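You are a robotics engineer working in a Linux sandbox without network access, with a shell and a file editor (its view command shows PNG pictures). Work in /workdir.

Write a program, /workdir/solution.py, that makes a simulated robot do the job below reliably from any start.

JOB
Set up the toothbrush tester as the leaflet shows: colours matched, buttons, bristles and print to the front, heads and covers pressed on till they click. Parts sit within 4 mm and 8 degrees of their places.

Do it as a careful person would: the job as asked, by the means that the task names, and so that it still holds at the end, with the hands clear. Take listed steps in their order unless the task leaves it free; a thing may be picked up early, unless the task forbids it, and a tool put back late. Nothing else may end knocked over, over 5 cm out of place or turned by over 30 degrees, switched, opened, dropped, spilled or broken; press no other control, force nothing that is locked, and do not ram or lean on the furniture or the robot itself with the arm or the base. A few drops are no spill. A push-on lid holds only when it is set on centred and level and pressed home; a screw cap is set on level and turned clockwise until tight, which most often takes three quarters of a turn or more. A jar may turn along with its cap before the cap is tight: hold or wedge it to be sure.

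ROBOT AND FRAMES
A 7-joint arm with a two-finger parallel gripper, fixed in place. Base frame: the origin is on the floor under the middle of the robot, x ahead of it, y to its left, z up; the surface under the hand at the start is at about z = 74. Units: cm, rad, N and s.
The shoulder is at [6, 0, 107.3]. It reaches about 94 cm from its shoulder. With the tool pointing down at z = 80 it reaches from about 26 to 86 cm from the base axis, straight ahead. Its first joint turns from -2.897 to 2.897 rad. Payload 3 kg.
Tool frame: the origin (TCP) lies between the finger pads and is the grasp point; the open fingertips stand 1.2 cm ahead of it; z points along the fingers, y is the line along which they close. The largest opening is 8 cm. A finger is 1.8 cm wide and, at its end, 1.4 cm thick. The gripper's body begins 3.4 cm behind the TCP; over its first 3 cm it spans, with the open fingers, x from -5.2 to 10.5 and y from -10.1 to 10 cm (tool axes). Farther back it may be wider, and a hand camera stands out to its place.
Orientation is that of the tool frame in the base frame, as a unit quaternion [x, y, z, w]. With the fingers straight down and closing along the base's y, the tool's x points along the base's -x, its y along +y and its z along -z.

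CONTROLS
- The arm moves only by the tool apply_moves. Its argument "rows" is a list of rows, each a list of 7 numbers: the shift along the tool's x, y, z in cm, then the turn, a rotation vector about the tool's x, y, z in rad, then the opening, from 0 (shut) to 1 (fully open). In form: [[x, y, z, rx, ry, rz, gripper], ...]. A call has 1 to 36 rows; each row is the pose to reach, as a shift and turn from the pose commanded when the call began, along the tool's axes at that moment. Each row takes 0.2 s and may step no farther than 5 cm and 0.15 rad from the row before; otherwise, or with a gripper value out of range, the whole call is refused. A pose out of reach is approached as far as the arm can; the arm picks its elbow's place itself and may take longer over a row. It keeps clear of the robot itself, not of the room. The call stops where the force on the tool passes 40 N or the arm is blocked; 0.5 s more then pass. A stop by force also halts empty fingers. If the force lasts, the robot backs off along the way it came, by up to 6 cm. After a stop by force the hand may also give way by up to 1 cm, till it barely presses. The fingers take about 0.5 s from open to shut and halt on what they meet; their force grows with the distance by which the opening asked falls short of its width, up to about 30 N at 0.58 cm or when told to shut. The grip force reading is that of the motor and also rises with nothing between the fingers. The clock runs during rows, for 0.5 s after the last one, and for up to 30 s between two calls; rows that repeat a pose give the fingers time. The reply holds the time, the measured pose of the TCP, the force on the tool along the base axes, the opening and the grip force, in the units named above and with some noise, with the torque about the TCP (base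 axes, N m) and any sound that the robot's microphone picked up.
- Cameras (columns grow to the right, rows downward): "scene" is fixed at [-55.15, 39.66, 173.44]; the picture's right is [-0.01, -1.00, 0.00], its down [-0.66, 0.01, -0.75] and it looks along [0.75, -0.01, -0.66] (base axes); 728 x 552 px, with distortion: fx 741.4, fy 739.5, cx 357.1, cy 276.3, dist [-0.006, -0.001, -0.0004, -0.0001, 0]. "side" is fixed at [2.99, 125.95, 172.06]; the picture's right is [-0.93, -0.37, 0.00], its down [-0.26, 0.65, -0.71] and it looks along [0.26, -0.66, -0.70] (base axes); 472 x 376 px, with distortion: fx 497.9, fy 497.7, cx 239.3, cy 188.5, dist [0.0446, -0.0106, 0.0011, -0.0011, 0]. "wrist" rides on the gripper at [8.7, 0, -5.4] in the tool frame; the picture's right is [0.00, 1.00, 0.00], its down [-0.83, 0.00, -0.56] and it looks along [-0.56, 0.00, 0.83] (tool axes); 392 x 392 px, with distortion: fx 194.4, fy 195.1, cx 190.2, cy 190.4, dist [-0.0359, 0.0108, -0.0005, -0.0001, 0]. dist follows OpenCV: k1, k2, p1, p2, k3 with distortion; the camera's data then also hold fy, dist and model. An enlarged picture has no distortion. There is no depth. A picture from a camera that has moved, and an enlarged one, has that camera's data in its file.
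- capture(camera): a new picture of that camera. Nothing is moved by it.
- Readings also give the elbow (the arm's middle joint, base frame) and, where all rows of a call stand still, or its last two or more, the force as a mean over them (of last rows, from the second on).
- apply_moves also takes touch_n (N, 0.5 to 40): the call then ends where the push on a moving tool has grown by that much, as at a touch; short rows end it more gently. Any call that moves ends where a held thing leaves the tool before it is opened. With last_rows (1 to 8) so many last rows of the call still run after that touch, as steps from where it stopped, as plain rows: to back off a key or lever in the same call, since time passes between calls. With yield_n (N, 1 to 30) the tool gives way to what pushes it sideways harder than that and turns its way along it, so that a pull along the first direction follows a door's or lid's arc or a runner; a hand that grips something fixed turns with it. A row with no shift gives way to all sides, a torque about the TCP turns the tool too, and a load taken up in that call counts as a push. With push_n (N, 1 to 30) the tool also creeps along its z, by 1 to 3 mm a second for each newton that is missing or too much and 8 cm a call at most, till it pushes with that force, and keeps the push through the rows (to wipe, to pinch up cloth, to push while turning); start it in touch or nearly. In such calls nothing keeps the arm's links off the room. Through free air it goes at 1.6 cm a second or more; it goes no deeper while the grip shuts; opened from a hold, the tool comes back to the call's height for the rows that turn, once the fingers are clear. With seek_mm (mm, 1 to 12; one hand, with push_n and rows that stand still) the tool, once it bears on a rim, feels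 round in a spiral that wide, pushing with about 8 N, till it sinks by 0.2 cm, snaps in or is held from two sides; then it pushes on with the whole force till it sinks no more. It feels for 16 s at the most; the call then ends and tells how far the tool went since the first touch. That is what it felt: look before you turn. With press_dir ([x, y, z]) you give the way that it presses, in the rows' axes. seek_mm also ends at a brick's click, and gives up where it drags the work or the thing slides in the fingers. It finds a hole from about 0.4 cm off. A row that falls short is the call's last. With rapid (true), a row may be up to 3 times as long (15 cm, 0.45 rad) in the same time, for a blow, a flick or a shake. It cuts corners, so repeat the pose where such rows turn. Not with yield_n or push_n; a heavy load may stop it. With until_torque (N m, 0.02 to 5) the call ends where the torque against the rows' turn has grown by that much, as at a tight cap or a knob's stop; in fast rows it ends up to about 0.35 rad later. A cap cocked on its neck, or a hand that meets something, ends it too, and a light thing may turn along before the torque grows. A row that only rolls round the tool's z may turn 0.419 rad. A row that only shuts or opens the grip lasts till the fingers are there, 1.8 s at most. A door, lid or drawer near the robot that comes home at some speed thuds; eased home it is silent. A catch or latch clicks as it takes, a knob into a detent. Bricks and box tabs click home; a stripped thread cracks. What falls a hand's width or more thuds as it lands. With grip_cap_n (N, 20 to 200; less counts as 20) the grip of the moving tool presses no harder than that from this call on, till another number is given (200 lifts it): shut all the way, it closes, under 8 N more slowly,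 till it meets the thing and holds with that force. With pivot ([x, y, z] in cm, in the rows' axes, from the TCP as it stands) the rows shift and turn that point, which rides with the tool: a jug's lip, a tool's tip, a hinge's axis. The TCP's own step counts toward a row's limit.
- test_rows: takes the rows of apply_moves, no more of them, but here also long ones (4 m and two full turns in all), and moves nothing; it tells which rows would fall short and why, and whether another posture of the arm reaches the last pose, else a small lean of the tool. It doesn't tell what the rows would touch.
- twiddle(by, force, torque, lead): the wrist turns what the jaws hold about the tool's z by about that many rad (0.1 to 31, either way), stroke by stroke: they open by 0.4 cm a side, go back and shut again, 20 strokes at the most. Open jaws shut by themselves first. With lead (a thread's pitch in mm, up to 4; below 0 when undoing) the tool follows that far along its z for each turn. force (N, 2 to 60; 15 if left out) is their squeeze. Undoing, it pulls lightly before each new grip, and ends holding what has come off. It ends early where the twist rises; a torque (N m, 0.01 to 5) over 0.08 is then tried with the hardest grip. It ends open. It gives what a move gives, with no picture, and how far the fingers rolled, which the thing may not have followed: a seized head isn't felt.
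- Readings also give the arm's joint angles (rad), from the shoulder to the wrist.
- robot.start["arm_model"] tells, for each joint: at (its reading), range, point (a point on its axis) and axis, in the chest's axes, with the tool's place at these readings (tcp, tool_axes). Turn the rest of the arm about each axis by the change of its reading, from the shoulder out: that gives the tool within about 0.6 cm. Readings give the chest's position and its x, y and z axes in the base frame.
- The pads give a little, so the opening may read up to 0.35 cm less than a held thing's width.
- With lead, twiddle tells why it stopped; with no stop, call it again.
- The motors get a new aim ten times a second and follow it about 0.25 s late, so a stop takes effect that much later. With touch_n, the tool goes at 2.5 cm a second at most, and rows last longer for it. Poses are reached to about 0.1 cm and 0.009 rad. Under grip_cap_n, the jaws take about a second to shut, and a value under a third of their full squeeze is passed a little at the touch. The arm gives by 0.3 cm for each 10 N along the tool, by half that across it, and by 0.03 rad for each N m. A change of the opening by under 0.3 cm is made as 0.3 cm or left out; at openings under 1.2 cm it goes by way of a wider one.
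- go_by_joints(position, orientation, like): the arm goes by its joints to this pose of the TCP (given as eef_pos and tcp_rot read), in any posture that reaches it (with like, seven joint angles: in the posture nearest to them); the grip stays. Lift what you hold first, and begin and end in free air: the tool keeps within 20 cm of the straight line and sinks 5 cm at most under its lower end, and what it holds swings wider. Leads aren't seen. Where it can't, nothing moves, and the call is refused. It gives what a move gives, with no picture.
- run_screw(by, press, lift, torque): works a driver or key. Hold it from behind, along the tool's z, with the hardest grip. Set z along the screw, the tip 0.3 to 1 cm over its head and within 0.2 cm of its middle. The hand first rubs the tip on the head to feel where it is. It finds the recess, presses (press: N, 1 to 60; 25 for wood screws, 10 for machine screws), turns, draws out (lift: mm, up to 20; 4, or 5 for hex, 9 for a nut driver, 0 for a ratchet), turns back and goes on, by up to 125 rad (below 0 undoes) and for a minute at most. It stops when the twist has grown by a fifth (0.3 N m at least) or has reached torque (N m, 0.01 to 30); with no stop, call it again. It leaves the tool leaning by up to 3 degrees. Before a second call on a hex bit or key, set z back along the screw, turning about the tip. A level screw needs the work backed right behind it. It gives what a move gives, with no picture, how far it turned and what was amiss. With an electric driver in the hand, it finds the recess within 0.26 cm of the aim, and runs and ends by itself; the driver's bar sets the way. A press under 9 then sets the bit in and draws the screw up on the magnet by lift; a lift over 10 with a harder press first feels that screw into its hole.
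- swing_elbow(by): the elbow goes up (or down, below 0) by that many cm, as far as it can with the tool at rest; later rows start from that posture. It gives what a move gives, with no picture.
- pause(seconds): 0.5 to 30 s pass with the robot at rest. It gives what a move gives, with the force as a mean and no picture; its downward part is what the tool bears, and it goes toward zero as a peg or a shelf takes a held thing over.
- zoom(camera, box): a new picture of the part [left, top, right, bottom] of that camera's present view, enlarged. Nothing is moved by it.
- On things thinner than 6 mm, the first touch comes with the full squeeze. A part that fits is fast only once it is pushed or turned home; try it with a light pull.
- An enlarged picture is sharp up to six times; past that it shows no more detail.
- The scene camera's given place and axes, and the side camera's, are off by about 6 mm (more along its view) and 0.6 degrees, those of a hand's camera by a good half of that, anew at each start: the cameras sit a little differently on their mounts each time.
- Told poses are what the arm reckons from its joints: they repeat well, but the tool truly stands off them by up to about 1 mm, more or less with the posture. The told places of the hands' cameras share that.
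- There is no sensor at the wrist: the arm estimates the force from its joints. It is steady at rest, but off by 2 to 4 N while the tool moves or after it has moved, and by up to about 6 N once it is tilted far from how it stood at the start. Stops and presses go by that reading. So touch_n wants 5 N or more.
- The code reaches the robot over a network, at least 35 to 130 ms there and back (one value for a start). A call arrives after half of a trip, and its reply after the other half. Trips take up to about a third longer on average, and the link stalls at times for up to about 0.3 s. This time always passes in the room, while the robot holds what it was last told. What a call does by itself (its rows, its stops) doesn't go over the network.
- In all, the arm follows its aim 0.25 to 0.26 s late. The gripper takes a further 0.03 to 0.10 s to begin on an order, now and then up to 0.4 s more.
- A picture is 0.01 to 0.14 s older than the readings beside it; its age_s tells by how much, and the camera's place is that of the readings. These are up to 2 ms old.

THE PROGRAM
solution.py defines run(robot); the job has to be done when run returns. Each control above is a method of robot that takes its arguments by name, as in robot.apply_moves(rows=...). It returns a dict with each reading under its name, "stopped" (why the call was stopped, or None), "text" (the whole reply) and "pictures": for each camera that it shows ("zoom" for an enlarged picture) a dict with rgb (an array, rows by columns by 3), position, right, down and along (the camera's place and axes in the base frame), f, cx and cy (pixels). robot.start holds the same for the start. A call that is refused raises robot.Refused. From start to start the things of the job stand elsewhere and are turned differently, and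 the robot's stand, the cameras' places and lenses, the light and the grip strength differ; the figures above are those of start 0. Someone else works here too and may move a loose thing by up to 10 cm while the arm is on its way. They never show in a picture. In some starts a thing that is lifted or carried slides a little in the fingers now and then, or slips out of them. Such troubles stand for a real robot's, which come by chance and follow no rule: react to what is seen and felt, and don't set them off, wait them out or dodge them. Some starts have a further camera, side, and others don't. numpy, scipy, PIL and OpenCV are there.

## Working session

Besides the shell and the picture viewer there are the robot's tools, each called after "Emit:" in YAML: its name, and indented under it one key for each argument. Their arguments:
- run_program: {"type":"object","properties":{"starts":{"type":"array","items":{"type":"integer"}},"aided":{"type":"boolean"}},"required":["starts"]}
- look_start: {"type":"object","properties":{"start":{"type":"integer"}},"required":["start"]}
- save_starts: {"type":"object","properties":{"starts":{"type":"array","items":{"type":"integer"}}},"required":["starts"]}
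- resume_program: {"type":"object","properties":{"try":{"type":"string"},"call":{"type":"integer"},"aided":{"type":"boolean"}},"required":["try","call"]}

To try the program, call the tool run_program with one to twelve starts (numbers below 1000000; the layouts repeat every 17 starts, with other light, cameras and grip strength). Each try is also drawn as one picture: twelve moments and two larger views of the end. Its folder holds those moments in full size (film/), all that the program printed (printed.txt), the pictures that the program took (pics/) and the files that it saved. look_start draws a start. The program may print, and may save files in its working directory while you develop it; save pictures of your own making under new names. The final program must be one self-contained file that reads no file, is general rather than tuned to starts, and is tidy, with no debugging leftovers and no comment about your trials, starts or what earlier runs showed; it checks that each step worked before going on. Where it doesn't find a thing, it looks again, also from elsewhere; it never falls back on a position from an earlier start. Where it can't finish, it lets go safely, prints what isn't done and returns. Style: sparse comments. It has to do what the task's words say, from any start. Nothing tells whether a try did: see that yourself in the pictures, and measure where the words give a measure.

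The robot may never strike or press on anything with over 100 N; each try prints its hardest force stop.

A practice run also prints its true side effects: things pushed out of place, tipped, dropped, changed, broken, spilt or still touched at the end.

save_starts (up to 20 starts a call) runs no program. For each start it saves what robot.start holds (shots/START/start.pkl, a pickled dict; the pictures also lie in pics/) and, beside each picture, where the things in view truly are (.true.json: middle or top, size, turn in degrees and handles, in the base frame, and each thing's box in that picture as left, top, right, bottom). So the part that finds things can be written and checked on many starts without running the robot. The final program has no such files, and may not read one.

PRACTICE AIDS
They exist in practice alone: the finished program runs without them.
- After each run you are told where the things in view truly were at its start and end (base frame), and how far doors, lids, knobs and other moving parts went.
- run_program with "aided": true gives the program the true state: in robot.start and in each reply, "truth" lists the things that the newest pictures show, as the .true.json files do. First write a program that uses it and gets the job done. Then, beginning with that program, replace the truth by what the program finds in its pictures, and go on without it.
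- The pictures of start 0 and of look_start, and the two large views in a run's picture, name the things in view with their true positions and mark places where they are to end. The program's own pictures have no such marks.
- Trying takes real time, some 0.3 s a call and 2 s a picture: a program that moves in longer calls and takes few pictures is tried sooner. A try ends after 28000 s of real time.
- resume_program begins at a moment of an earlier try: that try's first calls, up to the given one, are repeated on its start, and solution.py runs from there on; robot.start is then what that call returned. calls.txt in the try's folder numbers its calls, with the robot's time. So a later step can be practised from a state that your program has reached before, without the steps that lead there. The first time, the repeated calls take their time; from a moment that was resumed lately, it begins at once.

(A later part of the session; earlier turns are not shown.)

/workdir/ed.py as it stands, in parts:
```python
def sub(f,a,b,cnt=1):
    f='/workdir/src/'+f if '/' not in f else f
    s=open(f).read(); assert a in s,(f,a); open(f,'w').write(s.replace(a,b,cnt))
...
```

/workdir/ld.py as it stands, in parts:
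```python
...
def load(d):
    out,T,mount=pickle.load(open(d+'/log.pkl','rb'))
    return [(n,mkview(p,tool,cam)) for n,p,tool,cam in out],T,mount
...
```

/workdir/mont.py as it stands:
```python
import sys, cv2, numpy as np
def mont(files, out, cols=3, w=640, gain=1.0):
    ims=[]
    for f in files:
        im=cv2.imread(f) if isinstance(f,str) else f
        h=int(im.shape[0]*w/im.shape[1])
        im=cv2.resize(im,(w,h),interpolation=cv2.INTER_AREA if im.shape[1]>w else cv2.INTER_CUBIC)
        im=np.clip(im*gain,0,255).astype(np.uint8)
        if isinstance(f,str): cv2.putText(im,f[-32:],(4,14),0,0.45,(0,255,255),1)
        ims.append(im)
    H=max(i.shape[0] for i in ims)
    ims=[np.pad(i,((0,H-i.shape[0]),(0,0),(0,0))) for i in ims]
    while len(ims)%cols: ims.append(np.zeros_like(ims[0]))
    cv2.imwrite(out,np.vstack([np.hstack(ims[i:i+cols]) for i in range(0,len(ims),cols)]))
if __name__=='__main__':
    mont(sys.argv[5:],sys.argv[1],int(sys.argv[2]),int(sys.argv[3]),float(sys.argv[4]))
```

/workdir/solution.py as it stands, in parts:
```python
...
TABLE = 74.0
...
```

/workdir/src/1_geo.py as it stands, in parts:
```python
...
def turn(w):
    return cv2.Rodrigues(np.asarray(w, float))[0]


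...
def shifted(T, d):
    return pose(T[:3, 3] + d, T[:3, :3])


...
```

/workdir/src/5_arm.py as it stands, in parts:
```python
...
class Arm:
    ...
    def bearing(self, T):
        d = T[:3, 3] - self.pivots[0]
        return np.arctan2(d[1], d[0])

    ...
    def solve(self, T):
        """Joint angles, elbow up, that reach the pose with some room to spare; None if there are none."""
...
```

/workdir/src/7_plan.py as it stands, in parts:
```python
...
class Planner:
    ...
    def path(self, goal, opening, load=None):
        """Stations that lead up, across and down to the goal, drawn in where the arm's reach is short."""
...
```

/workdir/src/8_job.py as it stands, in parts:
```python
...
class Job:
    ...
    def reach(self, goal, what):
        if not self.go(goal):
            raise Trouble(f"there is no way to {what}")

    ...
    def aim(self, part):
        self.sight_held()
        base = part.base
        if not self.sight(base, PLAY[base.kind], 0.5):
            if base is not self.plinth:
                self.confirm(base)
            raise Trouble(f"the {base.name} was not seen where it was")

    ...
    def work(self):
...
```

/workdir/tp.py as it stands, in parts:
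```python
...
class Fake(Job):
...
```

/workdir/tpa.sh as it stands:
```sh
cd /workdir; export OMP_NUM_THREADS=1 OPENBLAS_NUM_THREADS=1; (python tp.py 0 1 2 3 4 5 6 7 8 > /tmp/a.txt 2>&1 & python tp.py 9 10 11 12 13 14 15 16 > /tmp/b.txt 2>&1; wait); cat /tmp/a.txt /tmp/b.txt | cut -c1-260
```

```bash
cd /workdir; cat src/7_*.py; cat tp.py
```

```text
# ---------------------------------------------------------------- planning

HOVER = 6.0
NOTHING = np.zeros((1, 3))      # stands for no surface at all
SYMMETRY = {"cradle": 2, "cover": 4}


@dataclass(eq=False)
class Grasp:
    T: np.ndarray       # the tool's pose in the thing's frame
    width: float
    cost: float = 0.0
    play: float = 1.8   # how much wider the fingers stand as they come down
    skew: float = 0.0   # how far the hand leans across the thing till it has lifted it

    def tool(self, T):
        return T @ self.T @ pose(R=turn(self.skew * X))


def grasps(points, yaws, tilts, width, cost=0.0):
    return [Grasp(pose(point, down(yaw, tilt)), width, cost + 0.05 * k)
            for k, point in enumerate(points) for yaw in yaws for tilt in tilts]


FRONT, BACK = -np.pi / 2, np.pi / 2
TILTS = (0, -0.25, 0.25, -0.5, 0.5)
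ASIDE = (0, -0.5, 0.5, -1, 1, -1.57, 1.57, -2.3, 2.3, 3.14)
GRASPS = {
    "cradle": [grasp for yaw, width in ((FRONT, 4.0), (BACK, 4.0), (0, 4.8), (np.pi, 4.8)) for grasp in
               grasps([(0, 0, 2.2), (0, 0, 2.55)], [yaw], TILTS + (-0.8, 0.8), width, 0.01 * width)
               + grasps([turn(yaw * Z) @ (-1.4, 0, 2.3)], [yaw], (0.55, 0.65, 0.8), width)],
    "handle": [grasp for a in ASIDE for grasp in grasps([(0, 0, 12)], [FRONT + a], TILTS, 2.35, 0.3 * abs(a))],
    "head": [grasp for a in ASIDE for grasp in grasps([(0, 0, 4.9)], [FRONT + a], TILTS, 0.9, 0.3 * abs(a))],
    "cover": grasps([(0, 0, 1.6), (0, 0, 1.9)], (FRONT, BACK, 0, np.pi), TILTS, 1.9),
    "card": [grasp for side in (-1, 1) for way, cost in ((1, 0), (-1, 2.5)) for grasp in
             grasps([(9.0 * side, 0, 13.0)], [0 if side * way > 0 else np.pi],
                    -way * np.array([0, 0.3, 0.6, 0.85, 0.95, 1.05, 1.2]), 0.3, cost)],
}
# Where a lying part is taken: heights along its axis, and how far above that axis.
LYING = {"cradle": ((2.45, 1.7, 1.1), (0, 0.7, 1.4)), "handle": ((11.3, 9.5), (0.1, 0.45, 0.8)),
         "head": ((4.9,), (0.4, 0.7, 0.95)), "cover": ((1.5, 1.0), (0.45, 0.8)), "card": ((), ())}


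def grasps_for(part):
    """The ways to take a part as it rests."""
    R = part.T[:3, :3]
    if R[2, 2] > 0.8:
        return GRASPS[part.kind]
    heights, lifts = LYING[part.kind]
    size = np.ptp(part.shape.vertices, axis=0)
    if part.kind in ROUND:
        across = [(unit(np.cross(R[:, 2], Z)), 2.45 if part.kind == "handle" else 0.9, heights)]
    else:
        across = [(R[:, k], size[k], heights if k < 2 else (size[k] / 2,)) for k in range(3) if abs(R[2, k]) < 0.35]
    found = []
    for axis, width, heights in across:
        for y in (axis, -axis):
            z = -unit(Z - y * y[2])
            axes = np.c_[np.cross(y, z), y, z]
            found += [Grasp(inverse(part.T) @ pose(apply(part.T, height * Z) - lift * z, axes @ turn(tilt * Y)),
                            width, 0.05 * k + 0.3 * lift)
                      for k, height in enumerate(heights) for lift in lifts for tilt in np.arange(-0.45, 0.8, 0.15)]
    return found


def hand_boxes(opening):
    """Lowest and highest (x, |y|, z) of boxes round the hand, in the tool frame. The first three are a finger."""
    h = opening / 2
    return np.array([[(-0.95, h, -1.1), (0.95, h + 1.45, 1.22)],
                     [(-1.1, h + 0.4, -2.0), (1.1, h + 2.2, -0.6)],
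                     [(-1.3, h + 0.4, -3.4), (1.3, h + 2.9, -2.0)],
                     [(-3.3, -3.3, -11), (3.3, 10.3, -3.4)],
                     [(-5.3, -2.3, -9), (10.6, 2.3, -3.4)],
                     [(-5.5, -5.5, -30), (5.5, 5.5, -11)]])


def box_gap(points, low, high):
    if not len(points):
        return np.inf
    out = np.maximum(low - points, points - high)
    return (norm(np.maximum(out, 0)) + np.minimum(out.max(1), 0)).min()


class Planner:
    """Finds grasps and paths that the arm reaches and that keep clear of the things on the table."""

    def __init__(self, arm, table):
        self.arm, self.table = arm, table

    def surfaces(self, *but):
        return np.vstack([NOTHING] + [apply(thing.T, thing.shape.skin) for thing in self.table.known(*but)])

    def clearance(self, T, opening, surfaces, load=None):
        """The least gap from the hand, or from a load (thing, its pose in the tool frame), to these surfaces
        and the table. The fingers count as 0.3 cm thinner."""
        local = apply(inverse(T), surfaces[norm(surfaces - T[:3, 3]) < 34])
        folded = np.c_[local[:, 0], abs(local[:, 1]), local[:, 2]]
        gaps = []
        for i, (low, high) in enumerate(hand_boxes(opening)):
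            lowest = apply(T, box(*zip(low * (1, 0, 1) - high * Y, high)))[:, 2].min()
            gaps.append(min(box_gap(folded, low, high), lowest - TABLE) + 0.3 * (i < 3))
        if load:
            thing, grip = load
            corners = thing.shape.vertices
            gaps += [box_gap(apply(inverse(grip), local), corners.min(0), corners.max(0)),
                     thing.points(T @ grip)[:, 2].min() - TABLE]
        return min(gaps)

    def elbow_room(self, T, surfaces):
        """The least gap from the wrist and forearm to these surfaces. It counts as small where the arm is
        stretched, and as negative beyond its reach."""
        joints = self.arm.solve(T)
        if joints is None:
            return -1.0
        centres, radii = self.arm.limbs(joints)
        return min(*(np.minimum(centres[:, 2] - TABLE, cdist(centres, surfaces).min(1)) - radii), 8 * joints[3] - 2.9)

    def reachable(self, T, surfaces):
        return self.elbow_room(T, surfaces) > 1.5

    def risk(self, part, T, grasp, surfaces):
        """What it costs that the arm comes near other things as it comes down on the part, were that at T."""
        tool, opening = grasp.tool(T), grasp.width + grasp.play
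        own = apply(inverse(grasp.T), part.shape.skin)
        if min(box_gap(np.c_[own[:, 0], abs(own[:, 1]), own[:, 2]], *b) for b in hand_boxes(opening)[3:]) < 0.3:
            return np.inf
        hand = min(self.clearance(shifted(tool, rise * Z), opening, surfaces) for rise in (0, 1.5, 3.5, HOVER))
        arm = hand > 0.42 and min(self.elbow_room(shifted(tool, rise * Z), surfaces) for rise in (0, HOVER))
        return 0.3 * max(0.7 - hand, 0) + 0.3 * max(4.5 - arm, 0) if arm > 1.5 else np.inf

    def takes(self, part, *ignored):
        """The grasps with which the hand gets at the part where it is."""
        surfaces, found = self.surfaces(part, *ignored), []
        for grasp in grasps_for(part):
            options = [grasp, replace(grasp, play=0.9, cost=grasp.cost + 0.7)]
            if part.kind == "card":
                options += [replace(grasp, skew=skew, cost=grasp.cost + 5) for skew in (-0.06, 0.06)]
            for option in options:
                risk = self.risk(part, part.T, option, surfaces)
                if risk < np.inf:
                    found.append(replace(option, cost=option.cost + risk))
                    break
        return [grasp for grasp in found if not grasp.skew] or found

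    def link(self, part, options, targets, check=None):
        """The best of the grasps that serves at one of the targets, given as (pose, cost), with that pose."""
        surfaces = self.surfaces(part)

        def lean(T, grasp):
            return np.arccos(np.clip(-T[2, :3] @ grasp.T[:3, 2], -1, 1))

        def cost(grasp, target):
            tool = target @ grasp.T
            askew = abs(wrap(split_twist(tool)[1] - self.arm.bearing(tool) - np.pi))
            shunned = sum(norm(rotvec(inverse(grasp.T) @ T)) < 0.2 for T in part.shunned)
            return grasp.cost + lean(part.T, grasp) ** 2 + lean(target, grasp) ** 2 + 0.04 * askew + 0.3 * shunned

        choices = [(cost(grasp, target) + extra, grasp, target)
                   for grasp in options for target, extra in targets if lean(target, grasp) < 1.45]
        least, best = np.inf, None
        for total, grasp, target in sorted(choices, key=lambda choice: choice[0]):
            if total >= least:
                break
            total += self.risk(part, target, Grasp(grasp.T, grasp.width), surfaces)
            if total < least and (check is None or check(grasp, target)):
                least, best = total, (grasp, target)
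        return best

    def room(self, part, T, surfaces):
        """The gap round the part, were it at T."""
        corners = part.shape.vertices
        return box_gap(apply(inverse(T), surfaces), corners.min(0), corners.max(0))

    def stopovers(self, part):
        """Poses on free spots of the table, with their costs, from which the part is easier to take."""
        surfaces, plinth = self.surfaces(part), self.table.plinth.T
        spots = apply(plinth, box(np.arange(-39, 40, 3), np.arange(-21, 16, 3), (0,)))
        around = lathe((0, 4))[::4]
        spots = spots[self.table.bare((spots[:, None] + around).reshape(-1, 3)).reshape(len(spots), -1).all(1)]
        room = np.minimum(cdist(spots[:, :2], surfaces[:, :2]).min(1), 13)
        chosen = []
        for k in np.argsort(0.25 * abs(norm(spots[:, :2]) - 52) - room):
            if room[k] > 4 and len(chosen) < 6 and all(norm(spots[k] - spot) > 8 for spot in chosen):
                chosen.append(spots[k])
        rests = [(np.eye(3), 0.0)]
        if part.kind in SYMMETRY:
            angles = ((0.4, 1), (1.57, 2), (1.95, 3)) if part.T[2, 2] < -0.5 else ((0.4, 1),)
            rests += [(turn(tip * axis), cost) for tip, cost in angles for axis in (X, -X, Y, -Y)]
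        if part.T[2, 2] < 0.8 and part.kind != "card":
            rests.append((part.T[:3, :3], 5))
        found = []
        for k, spot in enumerate(chosen):
            for R, cost in rests:
                for yaw in np.arange(12) * np.pi / 6:
                    T = part.resting(turn(yaw * Z) @ R)
                    T = shifted(T, (spot - part.middle(T)) * (1, 1, 0))
                    if self.room(part, T, surfaces) > 2 and self.table.bears(part, T):
                        found.append((T, cost + 0.1 * k))
        return found

    def obstacles(self, part):
        """A grasp that only loose parts are in the way of, and those parts."""
        loose = [other for other in self.table.known(part) if other.kind in ROUND and not other.done]
        choices = [(grasp, [other for other in loose if self.hinders(other, other.T, part, grasp)])
                   for grasp in self.takes(part, *loose)]
        return min(choices, key=lambda choice: len(choice[1]) + choice[0].cost, default=(None, []))

    def hinders(self, other, T, part, grasp):
        return self.risk(part, part.T, grasp, apply(T, other.shape.skin)) > self.risk(part, part.T, grasp, NOTHING) + 0.4

    def way_out(self, part):
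        """Where to set the shut fingertips on a part that is hemmed in, and the shift that draws it clear."""
        surfaces, skin = self.surfaces(part), apply(part.T, part.shape.skin)
        top = skin[skin[:, 2] > skin[:, 2].max() - 0.1].mean(0)
        others = surfaces[surfaces[:, 2] > skin[:, 2].min() + 0.2]
        ways = [way for way in lathe((0, 4.5))[::2] if self.table.bears(part, shifted(part.T, way))]
        merits = [sum(self.room(part, shifted(part.T, t * way), others) for t in (0.2, 0.5, 1))
                  - 2 * max(norm((top + way)[:2]) - 80, 0) for way in ways]
        hands = [down(self.arm.bearing(part.T) + np.pi + aside, tilt) for tilt in TILTS + (0.8,)
                 for aside in sorted(np.arange(-11, 13) * np.pi / 12, key=abs)]
        for k in np.argsort(merits)[:-4:-1]:
            for R in hands:
                tips = box((-0.9, 0.9), (0,), (1.2,)) @ R.T
                tool = pose(top - tips[tips[:, 2] < tips[:, 2].min() + 0.01].mean(0), R)
                stations = [shifted(tool, d) for d in (0 * Z, ways[k], ways[k] / 2, HOVER * Z)]
                if all(self.clearance(T, 0, surfaces) > 0.3 and self.reachable(T, surfaces) for T in stations):
                    return tool, ways[k]
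        return None

    def path(self, goal, opening, load=None):
        """Stations that lead up, across and down to the goal, drawn in where the arm's reach is short."""
        arm, start = self.arm, self.arm.aim
        surfaces = self.surfaces(*(load or ())[:1])
        if not self.reachable(goal, surfaces):
            return None
        ends = start, goal
        needs = [min(1.5, self.clearance(T, opening, surfaces, load) - 0.15) for T in ends]
        near = norm(goal[:2, 3] - start[:2, 3]) < 3

        def clear(poses, need):
            return all(self.clearance(T, opening, surfaces, load) >= need for T in poses)

        @cache
        def station(end, height, pull):
            T = ends[end]
            over = shifted(T, (height - T[2, 3]) * Z - pull * turn(arm.bearing(T) * Z) @ X)
            leg = arm.line(T, over, 1.5)
            fine = np.allclose(over, T) or all(self.reachable(T, surfaces) for T in leg[::-5]) and clear(leg, needs[end])
            return over if fine else None

        heights = np.r_[start[2, 3], goal[2, 3], np.arange(TABLE + 8, TABLE + 60, 2.5)]
        options = [(z, *pulls) for z in heights for pulls in box((0, 6, 14, 24), (0, 6, 14, 24), (0,))[:, :2]]
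        for height, *pulls in sorted(options, key=lambda o: abs(o[0] - start[2, 3]) + abs(o[0] - goal[2, 3])
                                     - 0.1 * o[0] + 1.5 * (o[1] + o[2])):
            first, second = (station(end, height, pull) for end, pull in enumerate(pulls))
            if first is None or second is None:
                continue
            across = arm.line(first, second, 2.0)
            if not near and load and min(load[0].points(T @ load[1])[:, 2].min() for T in across) < TABLE + 4.5:
                continue
            if clear(across, min(needs) if near else 2.0) and all(self.reachable(T, surfaces) for T in across[-3::-3]):
                return [first, second, goal]
        return None
# offline planner test with perfect perception
from ld import *
import ld,sys,time,io,contextlib
L=pickle.load(open('layouts.pkl','rb'))
class Fake(Job):
    def __init__(s,n,verbose=False):
        st=pickle.load(open(f'shots/{n}/start.pkl','rb'))
        class R:
            start=st; Refused=KeyboardInterrupt
        s.arm=a=Arm(R); s.eye=Eye.__new__(Eye); s.eye.arm=a; s.eye.shoot=lambda *x,**k:None; s.eye.wide=lambda *x:None
        s.table=t=Table(); s.planner=Planner(a,t); s.plinth=t.plinth; s.held=s.grip=None; s.attempts=0; s.log=[]; s.first_bearing=a.bearing(a.at)
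        pool=list(L[n])
        for th in [t.plinth,t.leaflet,*t.holders.values(),*t.parts]:
            x=[p for p in pool if p[:2]==(th.kind,th.ink)][0]; pool=[p for p in pool if p is not x]; th.T=x[2].copy()
        for k in range(3):
            c,h,e,o=t.parts[k:12:3]; c.base,c.seat=t.plinth,(POCKETS[k],-1.2,2.3); h.base,h.seat=c,(0,0,2.2); e.base,e.seat=h,(0,0,13.); o.base,o.seat=e,(0,-.3,5.1)
        t.parts[-1].base,t.parts[-1].seat=t.plinth,(0,4.6,1.2)
        first=[(x,x.T) for x in t.known()]
        def bare(p):
            q=apply(inverse(t.plinth.T),p); ok=(q[:,1]>-19)&(abs(q[:,0])<55)&(q[:,1]<30)
            for x in t.known():
                if x is not s.held and x.kind not in SYMMETRY: ok&=~x.hides(np.r_[x.middle()[:2],300],p*(1,1,0)+73.9*Z)
            return ok
        t.bare=bare
        def follow(poses,**o):
            for T in poses[::2]+poses[-1:]:
                if a.solve(T) is None: s.log.append('UNREACH'); break
            a.at=poses[-1].copy(); a.aim=a.at.copy(); a.opening=max(a.width,s.want); return True
        a.follow=follow; s.want=0
    def approach(s,p,d):
        g=Job.approach(s,p,d); s.want=g.width; s.log.append(f'{p.ink[0]}{p.kind[:3]}'+(f'[{g.T[0,3]:.0f},{angle(g.T[:3,2],-Z):.2f}{"" if g.cost<2 else "!"}]' if p.kind=='card' else '')+('n' if g.play<1 else '')+('s' if g.skew else '')+(' t%.2f'%angle(g.T[:3,2],-Z) if angle(g.T[:3,2],-Z)>.3 and p.kind!='card' else '')+(' gap%.1f'%s.planner.elbow_room(g.tool(p.T),s.planner.surfaces(p)) if s.planner.elbow_room(g.tool(p.T),s.planner.surfaces(p))<4 else '')); return g
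    def let_go(s): s.want=0; Job.let_go(s)
    def sight(s,*a): return True
    def sight_held(s): s.check_grip(); return True
    def examine(s,p): s.views_of(p,3,3)
    def clicked(s): return True
    def survey(s): s.log.append('SURVEY'); s.arm.through([shifted(s.arm.at,3*Z)]); n=len(s.overview()); s.log+=['FEWVIEWS']*(n<5)
    def prepare(s): s.arm.through([shifted(s.arm.at,max(0,TABLE+40-s.arm.at[2,3])*Z)]); n=len(s.overview()); s.log+=['FEWVIEWS']*(n<5)
    def set_down(s,p,T): s.log.append('DOWN%s'%apply(inverse(s.plinth.T),T[:3,3])[:2].round()); Job.set_down(s,p,T); p.T=T; s.last=T
    def put(s): pass
    def regrip(s,c,T): Job.regrip(s,c,T); g=inverse(s.grip); s.log.append(f'RE[{g[0,3]:.0f},{angle(g[:3,2],-Z):.2f}]')
    def drag(s,p,*a): s.log.append('DRAG'+p.name); s.want=0; Job.drag(s,p,*a)
    def confirm(s,p):
        p.T=s.goal(p); p.done=True
        if p.kind=='card': s.views_of(p,1,3)
if __name__=='__main__':
    for n in map(int,sys.argv[1:]) if sys.argv[1:] else range(17):
        t0=time.time(); j=Fake(n); o=io.StringIO()
        with contextlib.redirect_stdout(o): j.work()
        print(n,f'{time.time()-t0:.0f}s',*[x for x in j.log if len(x)!=4 or x.isupper()],'|',o.getvalue().strip().replace('\n','; ')[:200],flush=True)
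```

```bash
cd /workdir; cat src/8_*.py
```

```text
# ---------------------------------------------------------------- the job

ENTRY = {"cradle": 0.7, "handle": 1.0, "head": 1.8, "cover": 1.8, "card": 1.8}     # how deep a part goes on
CLICKING = ("head", "cover")
PLAY = {    # how far a thing that takes a part may be from where it was last seen
    "plinth": (0.3, 0.3, 0.05, 0, 0, 0.01), "cradle": (0.1, 0.1, 0.02, 0, 0, 0.02),
    "handle": (0.2, 0.2, 0.02, 0.015, 0.015, 0.03), "head": (0.3, 0.3, 0.02, 0.01, 0.01, 0.08),
}
TRIES = 10


class Job:
    def __init__(self, robot):
        self.arm = Arm(robot)
        self.eye = Eye(self.arm)
        self.table = Table()
        self.planner = Planner(self.arm, self.table)
        self.plinth = self.table.plinth
        self.first_bearing = self.arm.bearing(self.arm.at)
        self.held = self.grip = None        # the part in the hand, and its pose in the tool frame
        self.attempts = 0                   # to mount it with this grip

    # ------------------------------------------------------------ moving

    def go(self, goal):
        """Takes the tool to a pose by a clear path; tells whether there was one."""
        stations = self.planner.path(goal, max(self.arm.opening, self.arm.width), self.held and (self.held, self.grip))
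        if stations is None:
            return False
        arrived = self.arm.through(stations)
        self.check_grip()
        if not arrived:
            raise Trouble("the arm was stopped on its way")
        return True

    def reach(self, goal, what):
        if not self.go(goal):
            raise Trouble(f"there is no way to {what}")

    def check_grip(self):
        part = self.held
        if part:
            part.T = self.arm.at @ self.grip
            if self.arm.opening < 0.1:
                self.held, part.T, part.fallen, part.refuted = None, None, True, ()
                raise Trouble(f"the {part.name} slipped out")

    def held_grasp(self):
        return Grasp(inverse(self.grip), self.arm.opening)

    def let_go(self):
        arm = self.arm
        arm.follow([shifted(arm.aim, (arm.at[2, 3] - arm.aim[2, 3]) * Z)])
        arm.jaws(arm.opening + 1.7, 4)
        self.held = None
        arm.shift(HOVER * Z, 0.8)

    def view_from(self, target, yaw, elevation, distance):
        station = self.eye.station(target, yaw, elevation, distance)
        surfaces = self.planner.surfaces(self.held)
        return self.planner.clearance(station, 8, surfaces, self.held and (self.held, self.grip)) > 2 and self.go(station)

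    def views_of(self, thing, margin, count):
        """Close pictures of a thing from several sides."""
        middle, distance, views = thing.middle(), 16 + 0.6 * thing.size, []
        for aside, elevation in ((0.7, 1.05), (-0.7, 1.05), (0, 1.45), (1.7, 1.15), (-1.7, 1.15), (0, 0.8), (3.1, 1.3)):
            yaw = np.arctan2(middle[1], middle[0]) + np.pi + aside
            if len(views) < count and any(self.view_from(middle, yaw, elevation, distance + d) for d in (0, 8, 18, 30)):
                views.append(self.eye.shoot(thing.points(), margin))
        if len(views) < 2:
            raise Trouble(f"the camera does not get at the {thing.name}")
        return views

    # ------------------------------------------------------------ looking round

    def find_plinth(self):
        for swing in (0, 0.7, -0.7, 1.4, -1.4, 2.1, -2.1):
            bearing = np.clip(self.first_bearing + swing, -2.2, 2.2)
            middle = np.array([55 * np.cos(bearing), 55 * np.sin(bearing), TABLE])
            if self.view_from(middle, bearing + np.pi, 1.35, 46):
                if self.table.seek([self.eye.wide()], self.plinth, middle, 45):
                    return
        raise Trouble("the plinth was not found")

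    def overview(self, wider=False):
        """Wide pictures of the table round the plinth."""
        T, front = self.plinth.T, yaw_of(self.plinth.T) + FRONT
        spots = [((-36, 0, 0), 1.33, 44), ((-14, 0, 0), 1.33, 42), ((0, 29, 13), 0.75, 52), ((10, 0, 0), 1.33, 42),
                 ((30, 0, 0), 1.33, 44)]
        if wider:
            spots = [((u, v, 0), 1.2, 45) for u, v in ((48, -5), (25, 18), (0, 12), (-25, 18), (-50, 5), (0, -12))]
        views = []
        for target, elevation, distance in spots:
            if any(self.view_from(apply(T, target), front, elevation, distance + more) for more in (0, 7)):
                views.append(self.eye.wide(self.held.pieces() if self.held else ()))
        return views

    def calibrate(self, wide):
        top, front = apply(self.plinth.T, 3 * Z), yaw_of(self.plinth.T) + FRONT
        views = []
        for aside, elevation, distance in ((0, 1.5, 27), (-1.5, 1.35, 30), (1.4, 1.35, 30), (0.8, 1.0, 29),
                                           (-0.7, 1.1, 36), (0, 0.85, 28)):
            if self.view_from(top, front + aside, elevation, distance):
                views.append(self.eye.shoot(self.plinth.points(), 1.0))
        if len(views) < 4 or self.eye.calibrate(views + wide, self.plinth) > 0.6:
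            raise Trouble("the camera could not be calibrated")
        if not any(self.table.read_labels(view) for view in views[::-1]):
            raise Trouble("the labels could not be read")

    def prepare(self):
        self.arm.through([shifted(self.arm.at, max(0, TABLE + 40 - self.arm.at[2, 3]) * Z)])
        self.find_plinth()
        views = self.overview()
        self.table.seek(views, self.table.leaflet, self.plinth.T[:3, 3], 60)
        self.calibrate(views)
        self.take_stock(views)

    def take_stock(self, views):
        if self.table.take_stock(views, self.held):
            for part in self.table.take_stock(views + self.overview(wider=True), self.held):
                part.fallen, part.refuted = not part.fallen, ()

    def survey(self):
        """Looks anew where everything is."""
        self.arm.through([shifted(self.arm.at, 3 * Z)])
        self.check_grip()
        if not self.held:
            self.arm.width = 8
        views, before = self.overview(), self.plinth.T
        self.table.follow(views, self.plinth, before[:3, 3], 14)
        for part in self.table.parts:
            if part.done:
                part.T = self.plinth.T @ inverse(before) @ part.T
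        self.take_stock(views)

    # ------------------------------------------------------------ looking closely

    def sight(self, thing, slack, reach, starts=None):
        """Measures a thing's pose anew in an enlarged picture; tells whether it was where it should be."""
        view = self.eye.shoot(thing.points(), reach)
        found = best_fit([view], thing, starts or [thing.T], slack, reach, self.table.known())
        if found.share > 0.5:
            thing.T = found.T
        return found.share > 0.5

    def sight_held(self):
        """Measures how the part sits between the fingers; tells whether that is sure."""
        self.check_grip()
        part, tool = self.held, self.arm.at
        card = part.kind == "card"
        for far in (False, True, False):
            view = self.eye.shoot(part.points(), 4 if far else 0.8, held=True)
            found = fit_held(view, part, tool, self.grip, self.arm.opening, self.table.known(), far)
            if found.share > 0.55:
                part.T, self.grip = found.T, inverse(tool) @ found.T
            if found.share > 0.7 and not far or card:
                break
        return found.share > (0.9 if card else 0.55)

    def examine(self, part):
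        """Measures the whole pose of a part from several sides."""
        views = self.views_of(part, 3, 3 if part.fallen or part.kind != "card" else 2)
        found = fit(views, part, part.T, (1, 1, 0.2, 0.02, 0.02, 0.1), 1.0, self.table.known())
        if part.kind == "card" and found.share > 0.7:
            part.T = found.T
        elif not self.table.settle(views, part):
            part.refuted += (part.middle(),)
            raise Trouble(f"the {part.name} is not where it seemed to be")
        if part.kind == "card":
            self.table.tell_front(views, part)

    # ------------------------------------------------------------ taking parts

    def goal(self, part):
        yaw = yaw_of(part.base.T if part.kind == "cover" else self.plinth.T)
        return standing(*apply(part.base.T, part.seat), yaw)

    def goals(self, part):
        count = SYMMETRY.get(part.kind, 1)
        return [(self.goal(part) @ standing(0, 0, 0, 2 * np.pi * k / count), 0.0) for k in range(count)]

    def second_grasp(self, card, grasp, T):
        """A grasp of the same corner that serves for mounting the card, and to which the hand can turn at T."""
        surfaces = self.planner.surfaces(card)
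        options = [other for other in GRASPS["card"]
                   if other.T[:3, 1] @ grasp.T[:3, 1] > 0 and other.T[0, 3] * grasp.T[0, 3] > 0]
        options = [other for other in options if self.planner.link(card, [other], self.goals(card))]
        return self.planner.link(card, options, [(T, 0)])

    def route(self, part, options, direct=True):
        """Chooses a grasp and where to bring the part with it: to its place, or else to a stopover."""
        check = (lambda grasp, T: self.second_grasp(part, grasp, T)) if part.kind == "card" else None
        return (direct and self.planner.link(part, options, self.goals(part))
                or self.planner.link(part, options, self.planner.stopovers(part), check))

    def approach(self, part, direct):
        """Brings the open hand over the part and gives the grasp."""
        examined = part.fallen or part.kind == "card"
        if examined:
            self.examine(part)
        for _ in range(5):
            choice = self.route(part, self.planner.takes(part), direct)
            if choice:
                grasp, believed = choice[0], part.T
                self.arm.width = min(grasp.width + grasp.play, 8)
                if not self.go(shifted(grasp.tool(part.T), HOVER * Z)):
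                    part.shunned += (grasp.T,)
                    continue
                starts = None if examined else likenesses(part, part.T)
                if self.sight(part, (0.3, 0.3, 0, 0, 0, 0.03) if examined else FLAT, 0.6, starts):
                    change = inverse(believed) @ part.T
                    if norm(change[:3, 3]) < 0.6 and norm(rotvec(change)) < 0.2:
                        return grasp
                    continue
                part.shunned += (grasp.T,)
            elif examined and direct:
                self.free(part)
            self.examine(part)
            examined = True
        raise Trouble(f"the hand does not get at the {part.name}")

    def free(self, part):
        """Makes room round a part that the hand does not get at."""
        choice = self.planner.way_out(part)
        if choice:
            return self.drag(part, *choice)
        grasp, others = self.planner.obstacles(part)
        if not others:
            raise Trouble(f"the {part.name} is hemmed in")
        for other in others:
            self.take(other, direct=False)
            self.put_aside(lambda _, T: not self.planner.hinders(other, T, part, grasp))

    def drag(self, part, tool, way):
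        """Draws a part into the open with the shut fingertips on its top."""
        arm = self.arm
        arm.jaws(0)
        self.reach(shifted(tool, HOVER * Z), f"the {part.name}")
        arm.trim(shifted(tool, Z))
        arm.shift(-1.5 * Z, 0.15, touch_n=6)
        arm.shift(way, 0.3, push_n=6, press_dir=arm.downward())
        arm.shift(HOVER * Z, 0.5)
        part.T, part.fallen = shifted(part.T, 0.7 * way), True

    def take(self, part, direct=True):
        arm = self.arm
        if part.T is None:
            raise Trouble(f"the {part.name} was not found")
        grasp = self.approach(part, direct)
        tool = grasp.tool(part.T)
        arm.trim(shifted(tool, (HOVER - 0.5) * Z))
        there = arm.trim(tool, 0.5, touch_n=9)
        if there:
            arm.jaws(0, 5)
        if not there or arm.opening < 0.1 or abs(arm.opening - grasp.width) > 0.55:
            part.shunned += (grasp.T,)
            arm.jaws(grasp.width + grasp.play)
            arm.shift(HOVER * Z)
            raise Trouble(f"the fingers did not get round the {part.name}")
        part.refuted, self.attempts = (), 0
        self.lift(part, grasp)

    def lift(self, part, grasp):
        """Takes up the part that the fingers have shut on; they have centred it between them."""
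        off = inverse(grasp.tool(part.T)) @ self.arm.at
        self.held, self.grip = part, inverse(grasp.T @ pose(off[:3, 3] * (1, 0, 1), turn(rotvec(off) * Y)))
        self.arm.shift(HOVER * Z, 0.8)

    def deliver(self, part):
        """Mounts the held part, or takes it anew where the grip does not serve for that."""
        sure = self.sight_held() or self.attempts == 1
        choice = self.route(part, [self.held_grasp()], sure and self.attempts < 3)
        self.attempts += 1
        if choice is None:
            raise Trouble(f"there is no way to bring the {part.name} to its place")
        grasp, target = choice
        if norm(target[:3, 3] - self.goal(part)[:3, 3]) > 0.01:
            self.set_down(part, target)
            if part.kind == "card":
                self.regrip(part, target)
            else:
                self.let_go()
        elif part.kind == "card":
            self.mount_card(part)
        else:
            self.mount(part, inverse(self.goal(part)) @ target)

    def set_down(self, part, T):
        """Lowers the held part onto the table."""
        arm = self.arm
        self.reach(shifted(T, HOVER * Z) @ inverse(self.grip), f"set the {part.name} down")
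        self.sight_held()
        arm.trim(shifted(T, 2 * Z) @ inverse(self.grip), 0.5, touch_n=9)
        arm.trim(shifted(T, -1.0 * Z) @ inverse(self.grip), 0.15, touch_n=7)
        self.check_grip()
        part.fallen = True

    def regrip(self, card, T):
        """Turns the loosened fingers on the standing card to a grasp that serves for mounting."""
        arm = self.arm
        grasp, _ = self.second_grasp(card, self.held_grasp(), T)
        arm.jaws(0.9, 6)
        arm.trim(T @ grasp.T, 0.5)
        arm.jaws(0, 5)
        card.T, self.attempts = T, 1
        self.lift(card, grasp)

    def put_aside(self, check=None):
        """Stands the held part on a free spot."""
        part = self.held
        choice = self.planner.link(part, [self.held_grasp()], self.planner.stopovers(part), check)
        if choice is None:
            raise Trouble(f"there is no room to set the {part.name} down")
        self.set_down(part, choice[1])
        self.let_go()

    # ------------------------------------------------------------ mounting parts

    def aim(self, part):
        self.sight_held()
        base = part.base
        if not self.sight(base, PLAY[base.kind], 0.5):
            if base is not self.plinth:
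                self.confirm(base)
            raise Trouble(f"the {base.name} was not seen where it was")

    def short_of(self, part):
        return (self.arm.at @ self.grip)[2, 3] - self.goal(part)[2, 3]

    def feel(self):
        """Lets the tool feel round for the opening under the part."""
        self.arm.follow([self.arm.aim] * 3, push_n=10, seek_mm=4, press_dir=self.arm.downward())
        self.check_grip()

    def push(self, limit, home):
        """Pushes down in small steps, up to a force; tells whether the part went home."""
        for _ in range(14):
            if home() or self.arm.force[2] > limit:
                break
            self.arm.shift(-0.2 * Z, 0.07)
        return home()

    def clicked(self):
        return any("snap" in sound or "click" in sound for sound in self.arm.sounds)

    def mount(self, part, twist):
        arm, entry, clicks = self.arm, ENTRY[part.kind], part.kind in CLICKING

        def tool(rise):
            return shifted(self.goal(part) @ twist, rise * Z) @ inverse(self.grip)

        def entered():
            return self.short_of(part) < (1.1 if clicks else 0.3)

        self.reach(tool(HOVER), f"bring the {part.name}")
        self.aim(part)
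        for attempt in range(4):
            arm.trim(tool(entry + 1.2))
            self.aim(part)
            arm.trim(tool(entry + 0.35), 0.4)
            arm.sounds.clear()
            if arm.trim(tool(-0.4), 0.12, touch_n=11) or not entered():
                self.sight_held()
            if not entered() and (attempt or not clicks):
                self.feel()
            if entered():
                break
            arm.shift((entry + 1.2 - self.short_of(part)) * Z, 0.3)
        else:
            self.attempts += 1
            raise Trouble(f"the {part.name} did not go on")
        home = self.push(33, self.clicked) if clicks else self.push(14, lambda: self.short_of(part) < 0.2)
        self.let_go()
        part.T = self.goal(part)
        if clicks and not home:
            self.press_top(part)
        self.confirm(part)

    def press_top(self, part):
        """Presses a head or cover home with the shut fingertips."""
        arm = self.arm
        top = apply(part.T, part.shape.vertices[:, 2].max() * Z) + 1.2 * Z
        arm.jaws(0)
        self.reach(pose(top + 3 * Z, down(yaw_of(self.plinth.T) + FRONT)), f"press on the {part.name}")
        arm.shift(-3.3 * Z, 0.15, touch_n=8)
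        self.push(35, self.clicked)
        arm.shift(HOVER * Z, 0.8)
        if not self.clicked():
            print(f"no click was heard from the {part.name}")

    def mount_card(self, card):
        """Dips the corner under the hand into the slot, draws it to the slot's end and swings the rest in."""
        arm, depth, lean, inset = self.arm, ENTRY["card"], 0.13, 1.2
        side = np.sign(inverse(self.grip)[0, 3])

        def tool(lean, inset, dip):
            mouth = pose(((10 - inset) * side, 0, depth), turn(lean * side * Y))
            return self.goal(card) @ mouth @ pose((-10 * side, 0, -dip)) @ inverse(self.grip)

        def dipped():
            return apply(self.goal(card), depth * Z)[2] - apply(arm.at @ self.grip, 10 * side * X)[2]

        self.reach(tool(lean, inset, -HOVER), "bring the card")
        self.aim(card)
        for _ in range(3):
            arm.trim(tool(lean, inset, -1.5), 0.4, touch_n=9)
            self.aim(card)
            arm.trim(tool(lean, inset, 0.9), 0.1, touch_n=6)
            if dipped() < 0.6:
                self.feel()
            if dipped() > 0.6:
                break
        else:
            arm.shift(HOVER * Z, 0.4)
            self.attempts += 2
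            raise Trouble("the card did not find the slot")
        across = self.goal(card)[:3, 1]
        beside = (arm.at[:3, 3] - tool(lean, inset, 0.9)[:3, 3]) @ across * across
        for T in [tool(lean, inset, 0.9)] + [tool(share * lean, -0.25, 0.9) for share in (1, 0.6, 0.3, 0)]:
            arm.trim(shifted(T, beside), 0.15)
        arm.trim(shifted(tool(0, -0.1, depth + 0.3), beside), 0.12, touch_n=7)
        self.check_grip()
        self.let_go()
        self.confirm(card)

    def seated(self, part):
        goal = self.goal(part)
        middle = part.shape.vertices[:, 2].max() / 2 * Z
        return norm(apply(part.T, middle) - apply(goal, middle)) < 0.38 and norm(rotvec(inverse(goal) @ part.T)) < 0.13

    def confirm(self, part):
        """Checks in pictures that the part sits in its place."""
        part.T, part.done = self.goal(part), False
        seen = part.kind != "card" and self.sight(part, (0.3, 0.3, 0.1, 0.01, 0.01, 0.05), 0.4) and self.seated(part)
        if not seen:
            part.T = self.goal(part)
            found = fit(self.views_of(part, 1, 3), part, part.T, (0.5, 0.5, 0.5, 0.05, 0.05, 0.1), 0.8, self.table.known())
            seen, part.T = found.share > 0.5, found.T
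        part.done = seen and self.seated(part)
        part.fallen = not part.done
        if not seen:
            raise Trouble(f"the {part.name} does not sit in its place")

    # ------------------------------------------------------------ the whole

    def attempt(self, step, *arguments):
        """Runs a step; tells whether it got through."""
        try:
            step(*arguments)
        except (Trouble, self.arm.robot.Refused) as trouble:
            print(trouble)
            return False
        return True

    def due(self):
        """The next part in the leaflet's order that can still be mounted."""
        return next((part for part in self.table.parts
                     if not part.done and part.tries < TRIES and (part.base is self.plinth or part.base.done)), None)

    def advance(self, part):
        part.tries += 1
        if self.held and self.held is not part:
            self.put_aside()
        if not self.held:
            self.take(part)
        self.deliver(part)

    def work(self):
        if any(self.attempt(self.prepare) for _ in range(3)):
            while part := self.due():
                if not self.attempt(self.advance, part):
                    self.attempt(self.survey)
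        if self.held:
            self.attempt(self.put_aside)
        left = [part.name for part in self.table.parts if not part.done]
        print("not done: " + ", ".join(left) if left else "the tester is set up")


def run(robot):
    Job(robot).work()
```

View /workdir/start0/pics/000_scene.png

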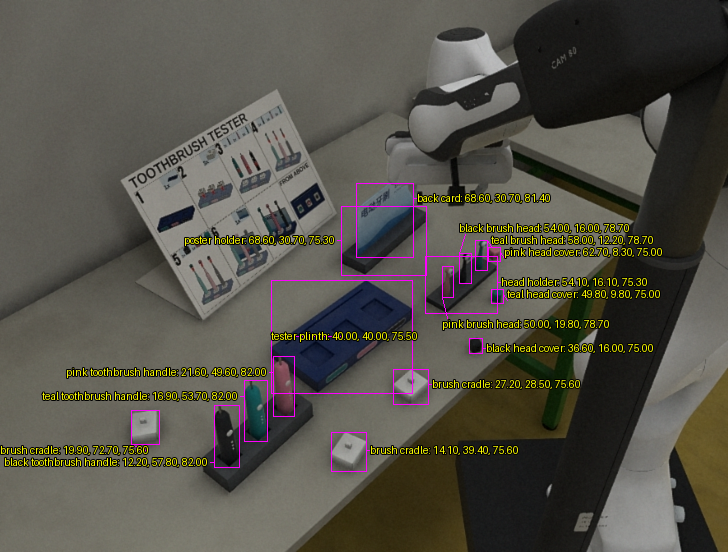

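```bash
cd /workdir; cat ed.py ld.py; ls runs | tail -20; python - <<'E'
import json,glob
d=json.load(open(glob.glob('shots/0/pics/*scene.true.json')[0]))
print(type(d)); 
t=d if isinstance(d,list) else d.get('things') or d
print(t[:3] if isinstance(t,list) else list(t.items())[:3])
E
```

```text
def sub(f,a,b,cnt=1):
    f='/workdir/src/'+f if '/' not in f else f
    s=open(f).read(); assert a in s,(f,a); open(f,'w').write(s.replace(a,b,cnt))
def between(f,a,b,new):
    f='/workdir/src/'+f if '/' not in f else f
    s=open(f).read(); i=s.index(a); j=s.index(b,i) if b else len(s); open(f,'w').write(s[:i]+new+s[j:])
import glob, pickle, json
exec(''.join(open(f).read() for f in sorted(glob.glob('/workdir/src/[1-8]*.py'))))
from mont import mont
np.set_printoptions(precision=3,suppress=True,linewidth=200)
def mkview(p,tool,cam,opening=8):
    v=View(p,cam,[apply(tool,q) for q in finger_pieces(opening)+[box((-3, 2.0), (-10, 10), (-5, -3.4))]]); v.tool=tool; return v
def load(d):
    out,T,mount=pickle.load(open(d+'/log.pkl','rb'))
    return [(n,mkview(p,tool,cam)) for n,p,tool,cam in out],T,mount
def bgr(v,gain=1.4): return np.clip(v.rgb[:,:,::-1]*gain,0,255).astype(np.uint8).copy()
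def truth(s):
    T={}
    for f in glob.glob(f'/workdir/shots/{s%17}/pics/*.true.json'):
        for t in json.load(open(f))['things']: T[(t['name'],tuple(t['centre']))]=t
    return list(T.values())

import os
KIND={'brush cradle':('cradle','white'),'back card':('card','sky'),'tester plinth':('plinth','blue'),'leaflet':('leaflet','white')}
def tthings(tr):
    out=[]
    for t in tr:
        n=t['name']; w=n.split()
        kind,ink=KIND.get(n) or ((n,'grey') if 'holder' in n else (w[-1],w[0]))
        T=standing(*t['centre'][:2],t['foot_top_z'][0],np.radians(t['yaw']))
        if kind=='head': T=T@pose((0,0.09,0))
        if kind=='leaflet': T=T@pose((0,-9.65,0))
        if not any(o.kind==kind and o.ink==ink and norm(o.T[:3,3]-T[:3,3])<0.5 for o in out): out.append(Thing(kind,ink,T))
    return out
def runtruth(d):
    s=int(d.split('start')[-1]); tr=truth(s)
    if os.path.exists(d+'/truth.pkl'): tr=pickle.load(open(d+'/truth.pkl','rb'))+tr
    return tthings(tr)
RUNS=['runs/009_start8']+[f'runs/010_start{s}' for s in (1,3,6,9,11,12,13,14)]
def overlay(im,v,th,T=None,col=(0,255,255),k=1):
    T=th.T if T is None else T
    for p,n,ink in outline(v,th,T,step=3):
        for q in v.project(apply(T,p)): cv2.circle(im,(int((q[0]+.5)*k),int((q[1]+.5)*k)),0,col,-1)

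def load2(d):
    V,F,mount=pickle.load(open(d+'/log.pkl','rb')); out=[]
    for i,p in enumerate(V):
        v=mkview(p,p['tool'],p['tool']@mount,p['opening']); v.truth=p['truth']; v.at=p['at']; v.id=i; v.call=p['call']; v.opening=p['opening']; out.append(v)
    return out,F,mount
def others_of(f): return [Thing(k,i,T) for k,i,T in f['others']]
def show(v,th,T,others=(),k=1,crop=False,gain=1.3,reach=2.5):
    im=bgr(v,gain); sc=in_front(v,th,T,others); p,n,found,clear=matches(v,th,T,reach,sc); px=v.project(apply(T,p)); o=np.zeros(2)
    if crop:
        q=v.project(th.points(T)); c=(q.min(0)+q.max(0))/2; h=int(np.ptp(q,axis=0).max()/2+8); o=(c-h).astype(int)
        im=cv2.warpAffine(im,np.float32([[1,0,-o[0]],[0,1,-o[1]]]),(2*h,2*h)); k=392/(2*h)
    im=cv2.resize(im,None,fx=k,fy=k,interpolation=cv2.INTER_CUBIC); s=v.scale(th.middle(T))
    for q,f,nn,c in zip(px,found,n,clear):
        ok=c>.3 and abs((f-q)@nn)<1+.012*s
        cv2.circle(im,tuple(((q-o+.5)*k).astype(int)),1,(0,255,255) if ok else (0,0,255),-1)
    cv2.putText(im,f'v{v.id}',(3,12),0,.4,(0,255,0),1)
    return im
def lastfit(F,vid,kind=None):
    c=[f for f in F if f['views']==[vid] and kind in (None,f['kind'])]; return max(c,key=lambda f:f['share'])
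def heldview(v):
    v.blind=v.draw([apply(v.tool,box((-3, 2.0), (-10, 10), (-5, -3.4)))],grow=2+int(v.f/150)); return v
def fingers(v): return Thing("fingers", "grey", v.at, shape=Shape([(p, None) for p in finger_pieces(v.opening)]))
def vtruth(V,kind,ink=None):
    for v in V:
        for k,i,t in v.truth:
            if k==kind and ink in (None,i): return tthings([t])[0]
012_start8
013_start8
014_start0
015_start102
015_start103
015_start104
015_start105
015_start106
015_start107
016_start102
017_start102
017_start103
017_start104
017_start106
017_start107
017_start108
018_start10
018_start15
018_start16
018_start7
<class 'dict'>
[{'name': 'brush cradle', 'centre': [19.9, 72.7, 75.6], 'size': [4.0, 4.8, 3.2], 'yaw': 100.0, 'tilt': 0, 'foot_top_z': [74.0, 77.2], 'box': [131, 410, 159, 444]}, {'name': 'teal toothbrush handle', 'centre': [16.9, 53.7, 82.0], 'size': [2.7, 2.7, 14.8], 'yaw': -41.0, 'tilt': 0, 'foot_top_z': [74.6, 89.4], 'box': [244, 380, 267, 441]}, {'name': 'brush cradle', 'centre': [27.2, 28.5, 75.6], 'size': [4.0, 4.8, 3.2], 'yaw': -135.0, 'tilt': 0, 'foot_top_z': [74.0, 77.2], 'box': [393, 369, 428, 404]}]
```

```bash
cd /workdir; cat > /tmp/d14.py <<'E'
import sys; sys.path.insert(0,'/workdir')
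from tp import *
j=Fake(14)
print(j.arm.limits.T)
r0=Fake.regrip
def rg(s,c,T):
    r0(s,c,T); a=s.arm
    print('after regrip',a.aim[:3,3],a.solve(a.aim))
    for h in range(0,30,3):
        for pull in (0,6,-6):
            print(h,pull,a.solve(shifted(a.aim,h*Z-pull*turn(a.bearing(a.aim)*Z)@X)))
    raise SystemExit
Fake.regrip=rg
j.work()
E
OMP_NUM_THREADS=1 python /tmp/d14.py
```

```text
[[-2.862 -1.728 -2.862  0.105 -2.862 -0.576 -3.648]
 [ 2.862  1.728  2.862  3.037  2.862  3.124  2.077]]
after regrip [41.613 -9.559 93.   ] [-0.108 -0.327 -0.134  2.865  2.568  0.271 -2.773]
0 0 [-0.108 -0.327 -0.134  2.865  2.568  0.271 -2.773]
0 6 None
0 -6 [-0.174 -0.147 -0.058  2.691  2.52   0.29  -2.701]
3 0 None
3 6 None
3 -6 [-0.092 -0.229 -0.111  2.689  2.431  0.204 -2.593]
6 0 None
6 6 None
6 -6 [ 0.004 -0.31  -0.175  2.686  2.305  0.116 -2.456]
9 0 None
9 6 None
9 -6 [ 0.132 -0.394 -0.257  2.69   2.122  0.017 -2.265]
12 0 None
12 6 None
12 -6 [ 0.297 -0.508 -0.352  2.759  1.67  -0.101 -1.807]
15 0 None
15 6 None
15 -6 [ 0.05  -0.596 -0.167  2.884  0.995  0.005 -1.124]
18 0 None
18 6 None
18 -6 [-0.082 -0.665 -0.091  2.884  0.764  0.112 -0.905]
21 0 [-0.219 -1.008 -0.037  3.014  0.489  0.341 -0.648]
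21 6 None
21 -6 [-0.153 -0.721 -0.059  2.855  0.624  0.209 -0.775]
24 0 [-0.246 -1.037 -0.033  2.954  0.434  0.432 -0.596]
24 6 None
24 -6 [-0.197 -0.763 -0.043  2.81   0.533  0.301 -0.688]
27 0 [-0.265 -1.053 -0.031  2.888  0.395  0.514 -0.556]
27 6 [-0.314 -1.348 -0.035  2.989  0.336  0.711 -0.5  ]
27 -6 [-0.228 -0.792 -0.034  2.755  0.471  0.386 -0.627]
```

```bash
cd /workdir; python - <<'E'
from ed import *
sub('7_plan.py','''It counts as small where the arm is
        stretched, and as negative beyond its reach."""''','''It counts as small where the elbow
        or the wrist is stretched, and as negative beyond the arm's reach."""''')
sub('7_plan.py','''        return min(*(np.minimum(centres[:, 2] - TABLE, cdist(centres, surfaces).min(1)) - radii), 8 * joints[3] - 2.9)''',
'''        gaps = np.minimum(centres[:, 2] - TABLE, cdist(centres, surfaces).min(1)) - radii
        return min(*gaps, 8 * joints[3] - 2.9, 15 * joints[5] - 1.5, 22 - 10 * abs(joints[4]))''')
E
sh tpa.sh
```

```text
0 22s scar[9,0.00] DOWN[-27.   9.] RE[9,0.85] | the tester is set up
1 28s scar[9,0.00] DOWN[-24. -12.] RE[9,0.85] | the tester is set up
2 30s wcra gap3.9 DRAGcradle bcov gap3.5 scar[9,0.00] DOWN[-24.   9.] RE[9,0.85] | the tester is set up
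3 26s wcra gap2.6 scar[9,0.85] gap2.4 | the tester is set up
4 19s tcov gap3.9 bcov gap3.9 scar[9,0.85] | the tester is set up
5 29s tcov gap3.6 scar[9,0.00] gap3.8 DOWN[-36. -12.] RE[9,0.85] | the tester is set up
6 28s tcov gap3.0 scar[9,0.00] DOWN[-24. -12.] RE[9,0.85] | the tester is set up
7 30s scar[9,0.00] DOWN[-24. -12.] RE[9,0.85] | the tester is set up
8 39s DOWN[-21. -12.] DOWN[ 39. -12.] DOWN[-12. -12.] wcra t0.55 gap3.3 DOWN[-39. -12.] scar[9,0.85] | the tester is set up
9 22s wcra gap3.9 tcov gap3.4 pcov gap3.6 bcov t0.50 scar[9,0.00] DOWN[ 36. -12.] RE[9,0.85] | the tester is set up
10 19s FEWVIEWS tcov gap3.6 scar[9,0.85] | the tester is set up
11 25s bcov t0.50 gap2.7 scar[9,0.00] DOWN[-27. -12.] RE[9,0.85] | the tester is set up
12 31s DRAGblack cover bcov gap2.5 scar[9,0.00] DOWN[-36.  12.] RE[9,0.85] | the tester is set up
13 29s scar[9,0.00!]s DOWN[-24. -12.] RE[9,0.85] | the tester is set up
14 29s phea gap4.0 scar[9,0.00] DOWN[-39.  -9.] RE[9,0.85] | the tester is set up
15 31s wcra gap2.9 DRAGpink cover scar[9,0.00] DOWN[  6. -15.] RE[9,0.85] | the tester is set up
16 37s DOWN[-30. -12.] tcov gap3.8 scar[-9,0.00!] DOWN[-21. -12.] RE[-9,0.85] | the tester is set up
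```

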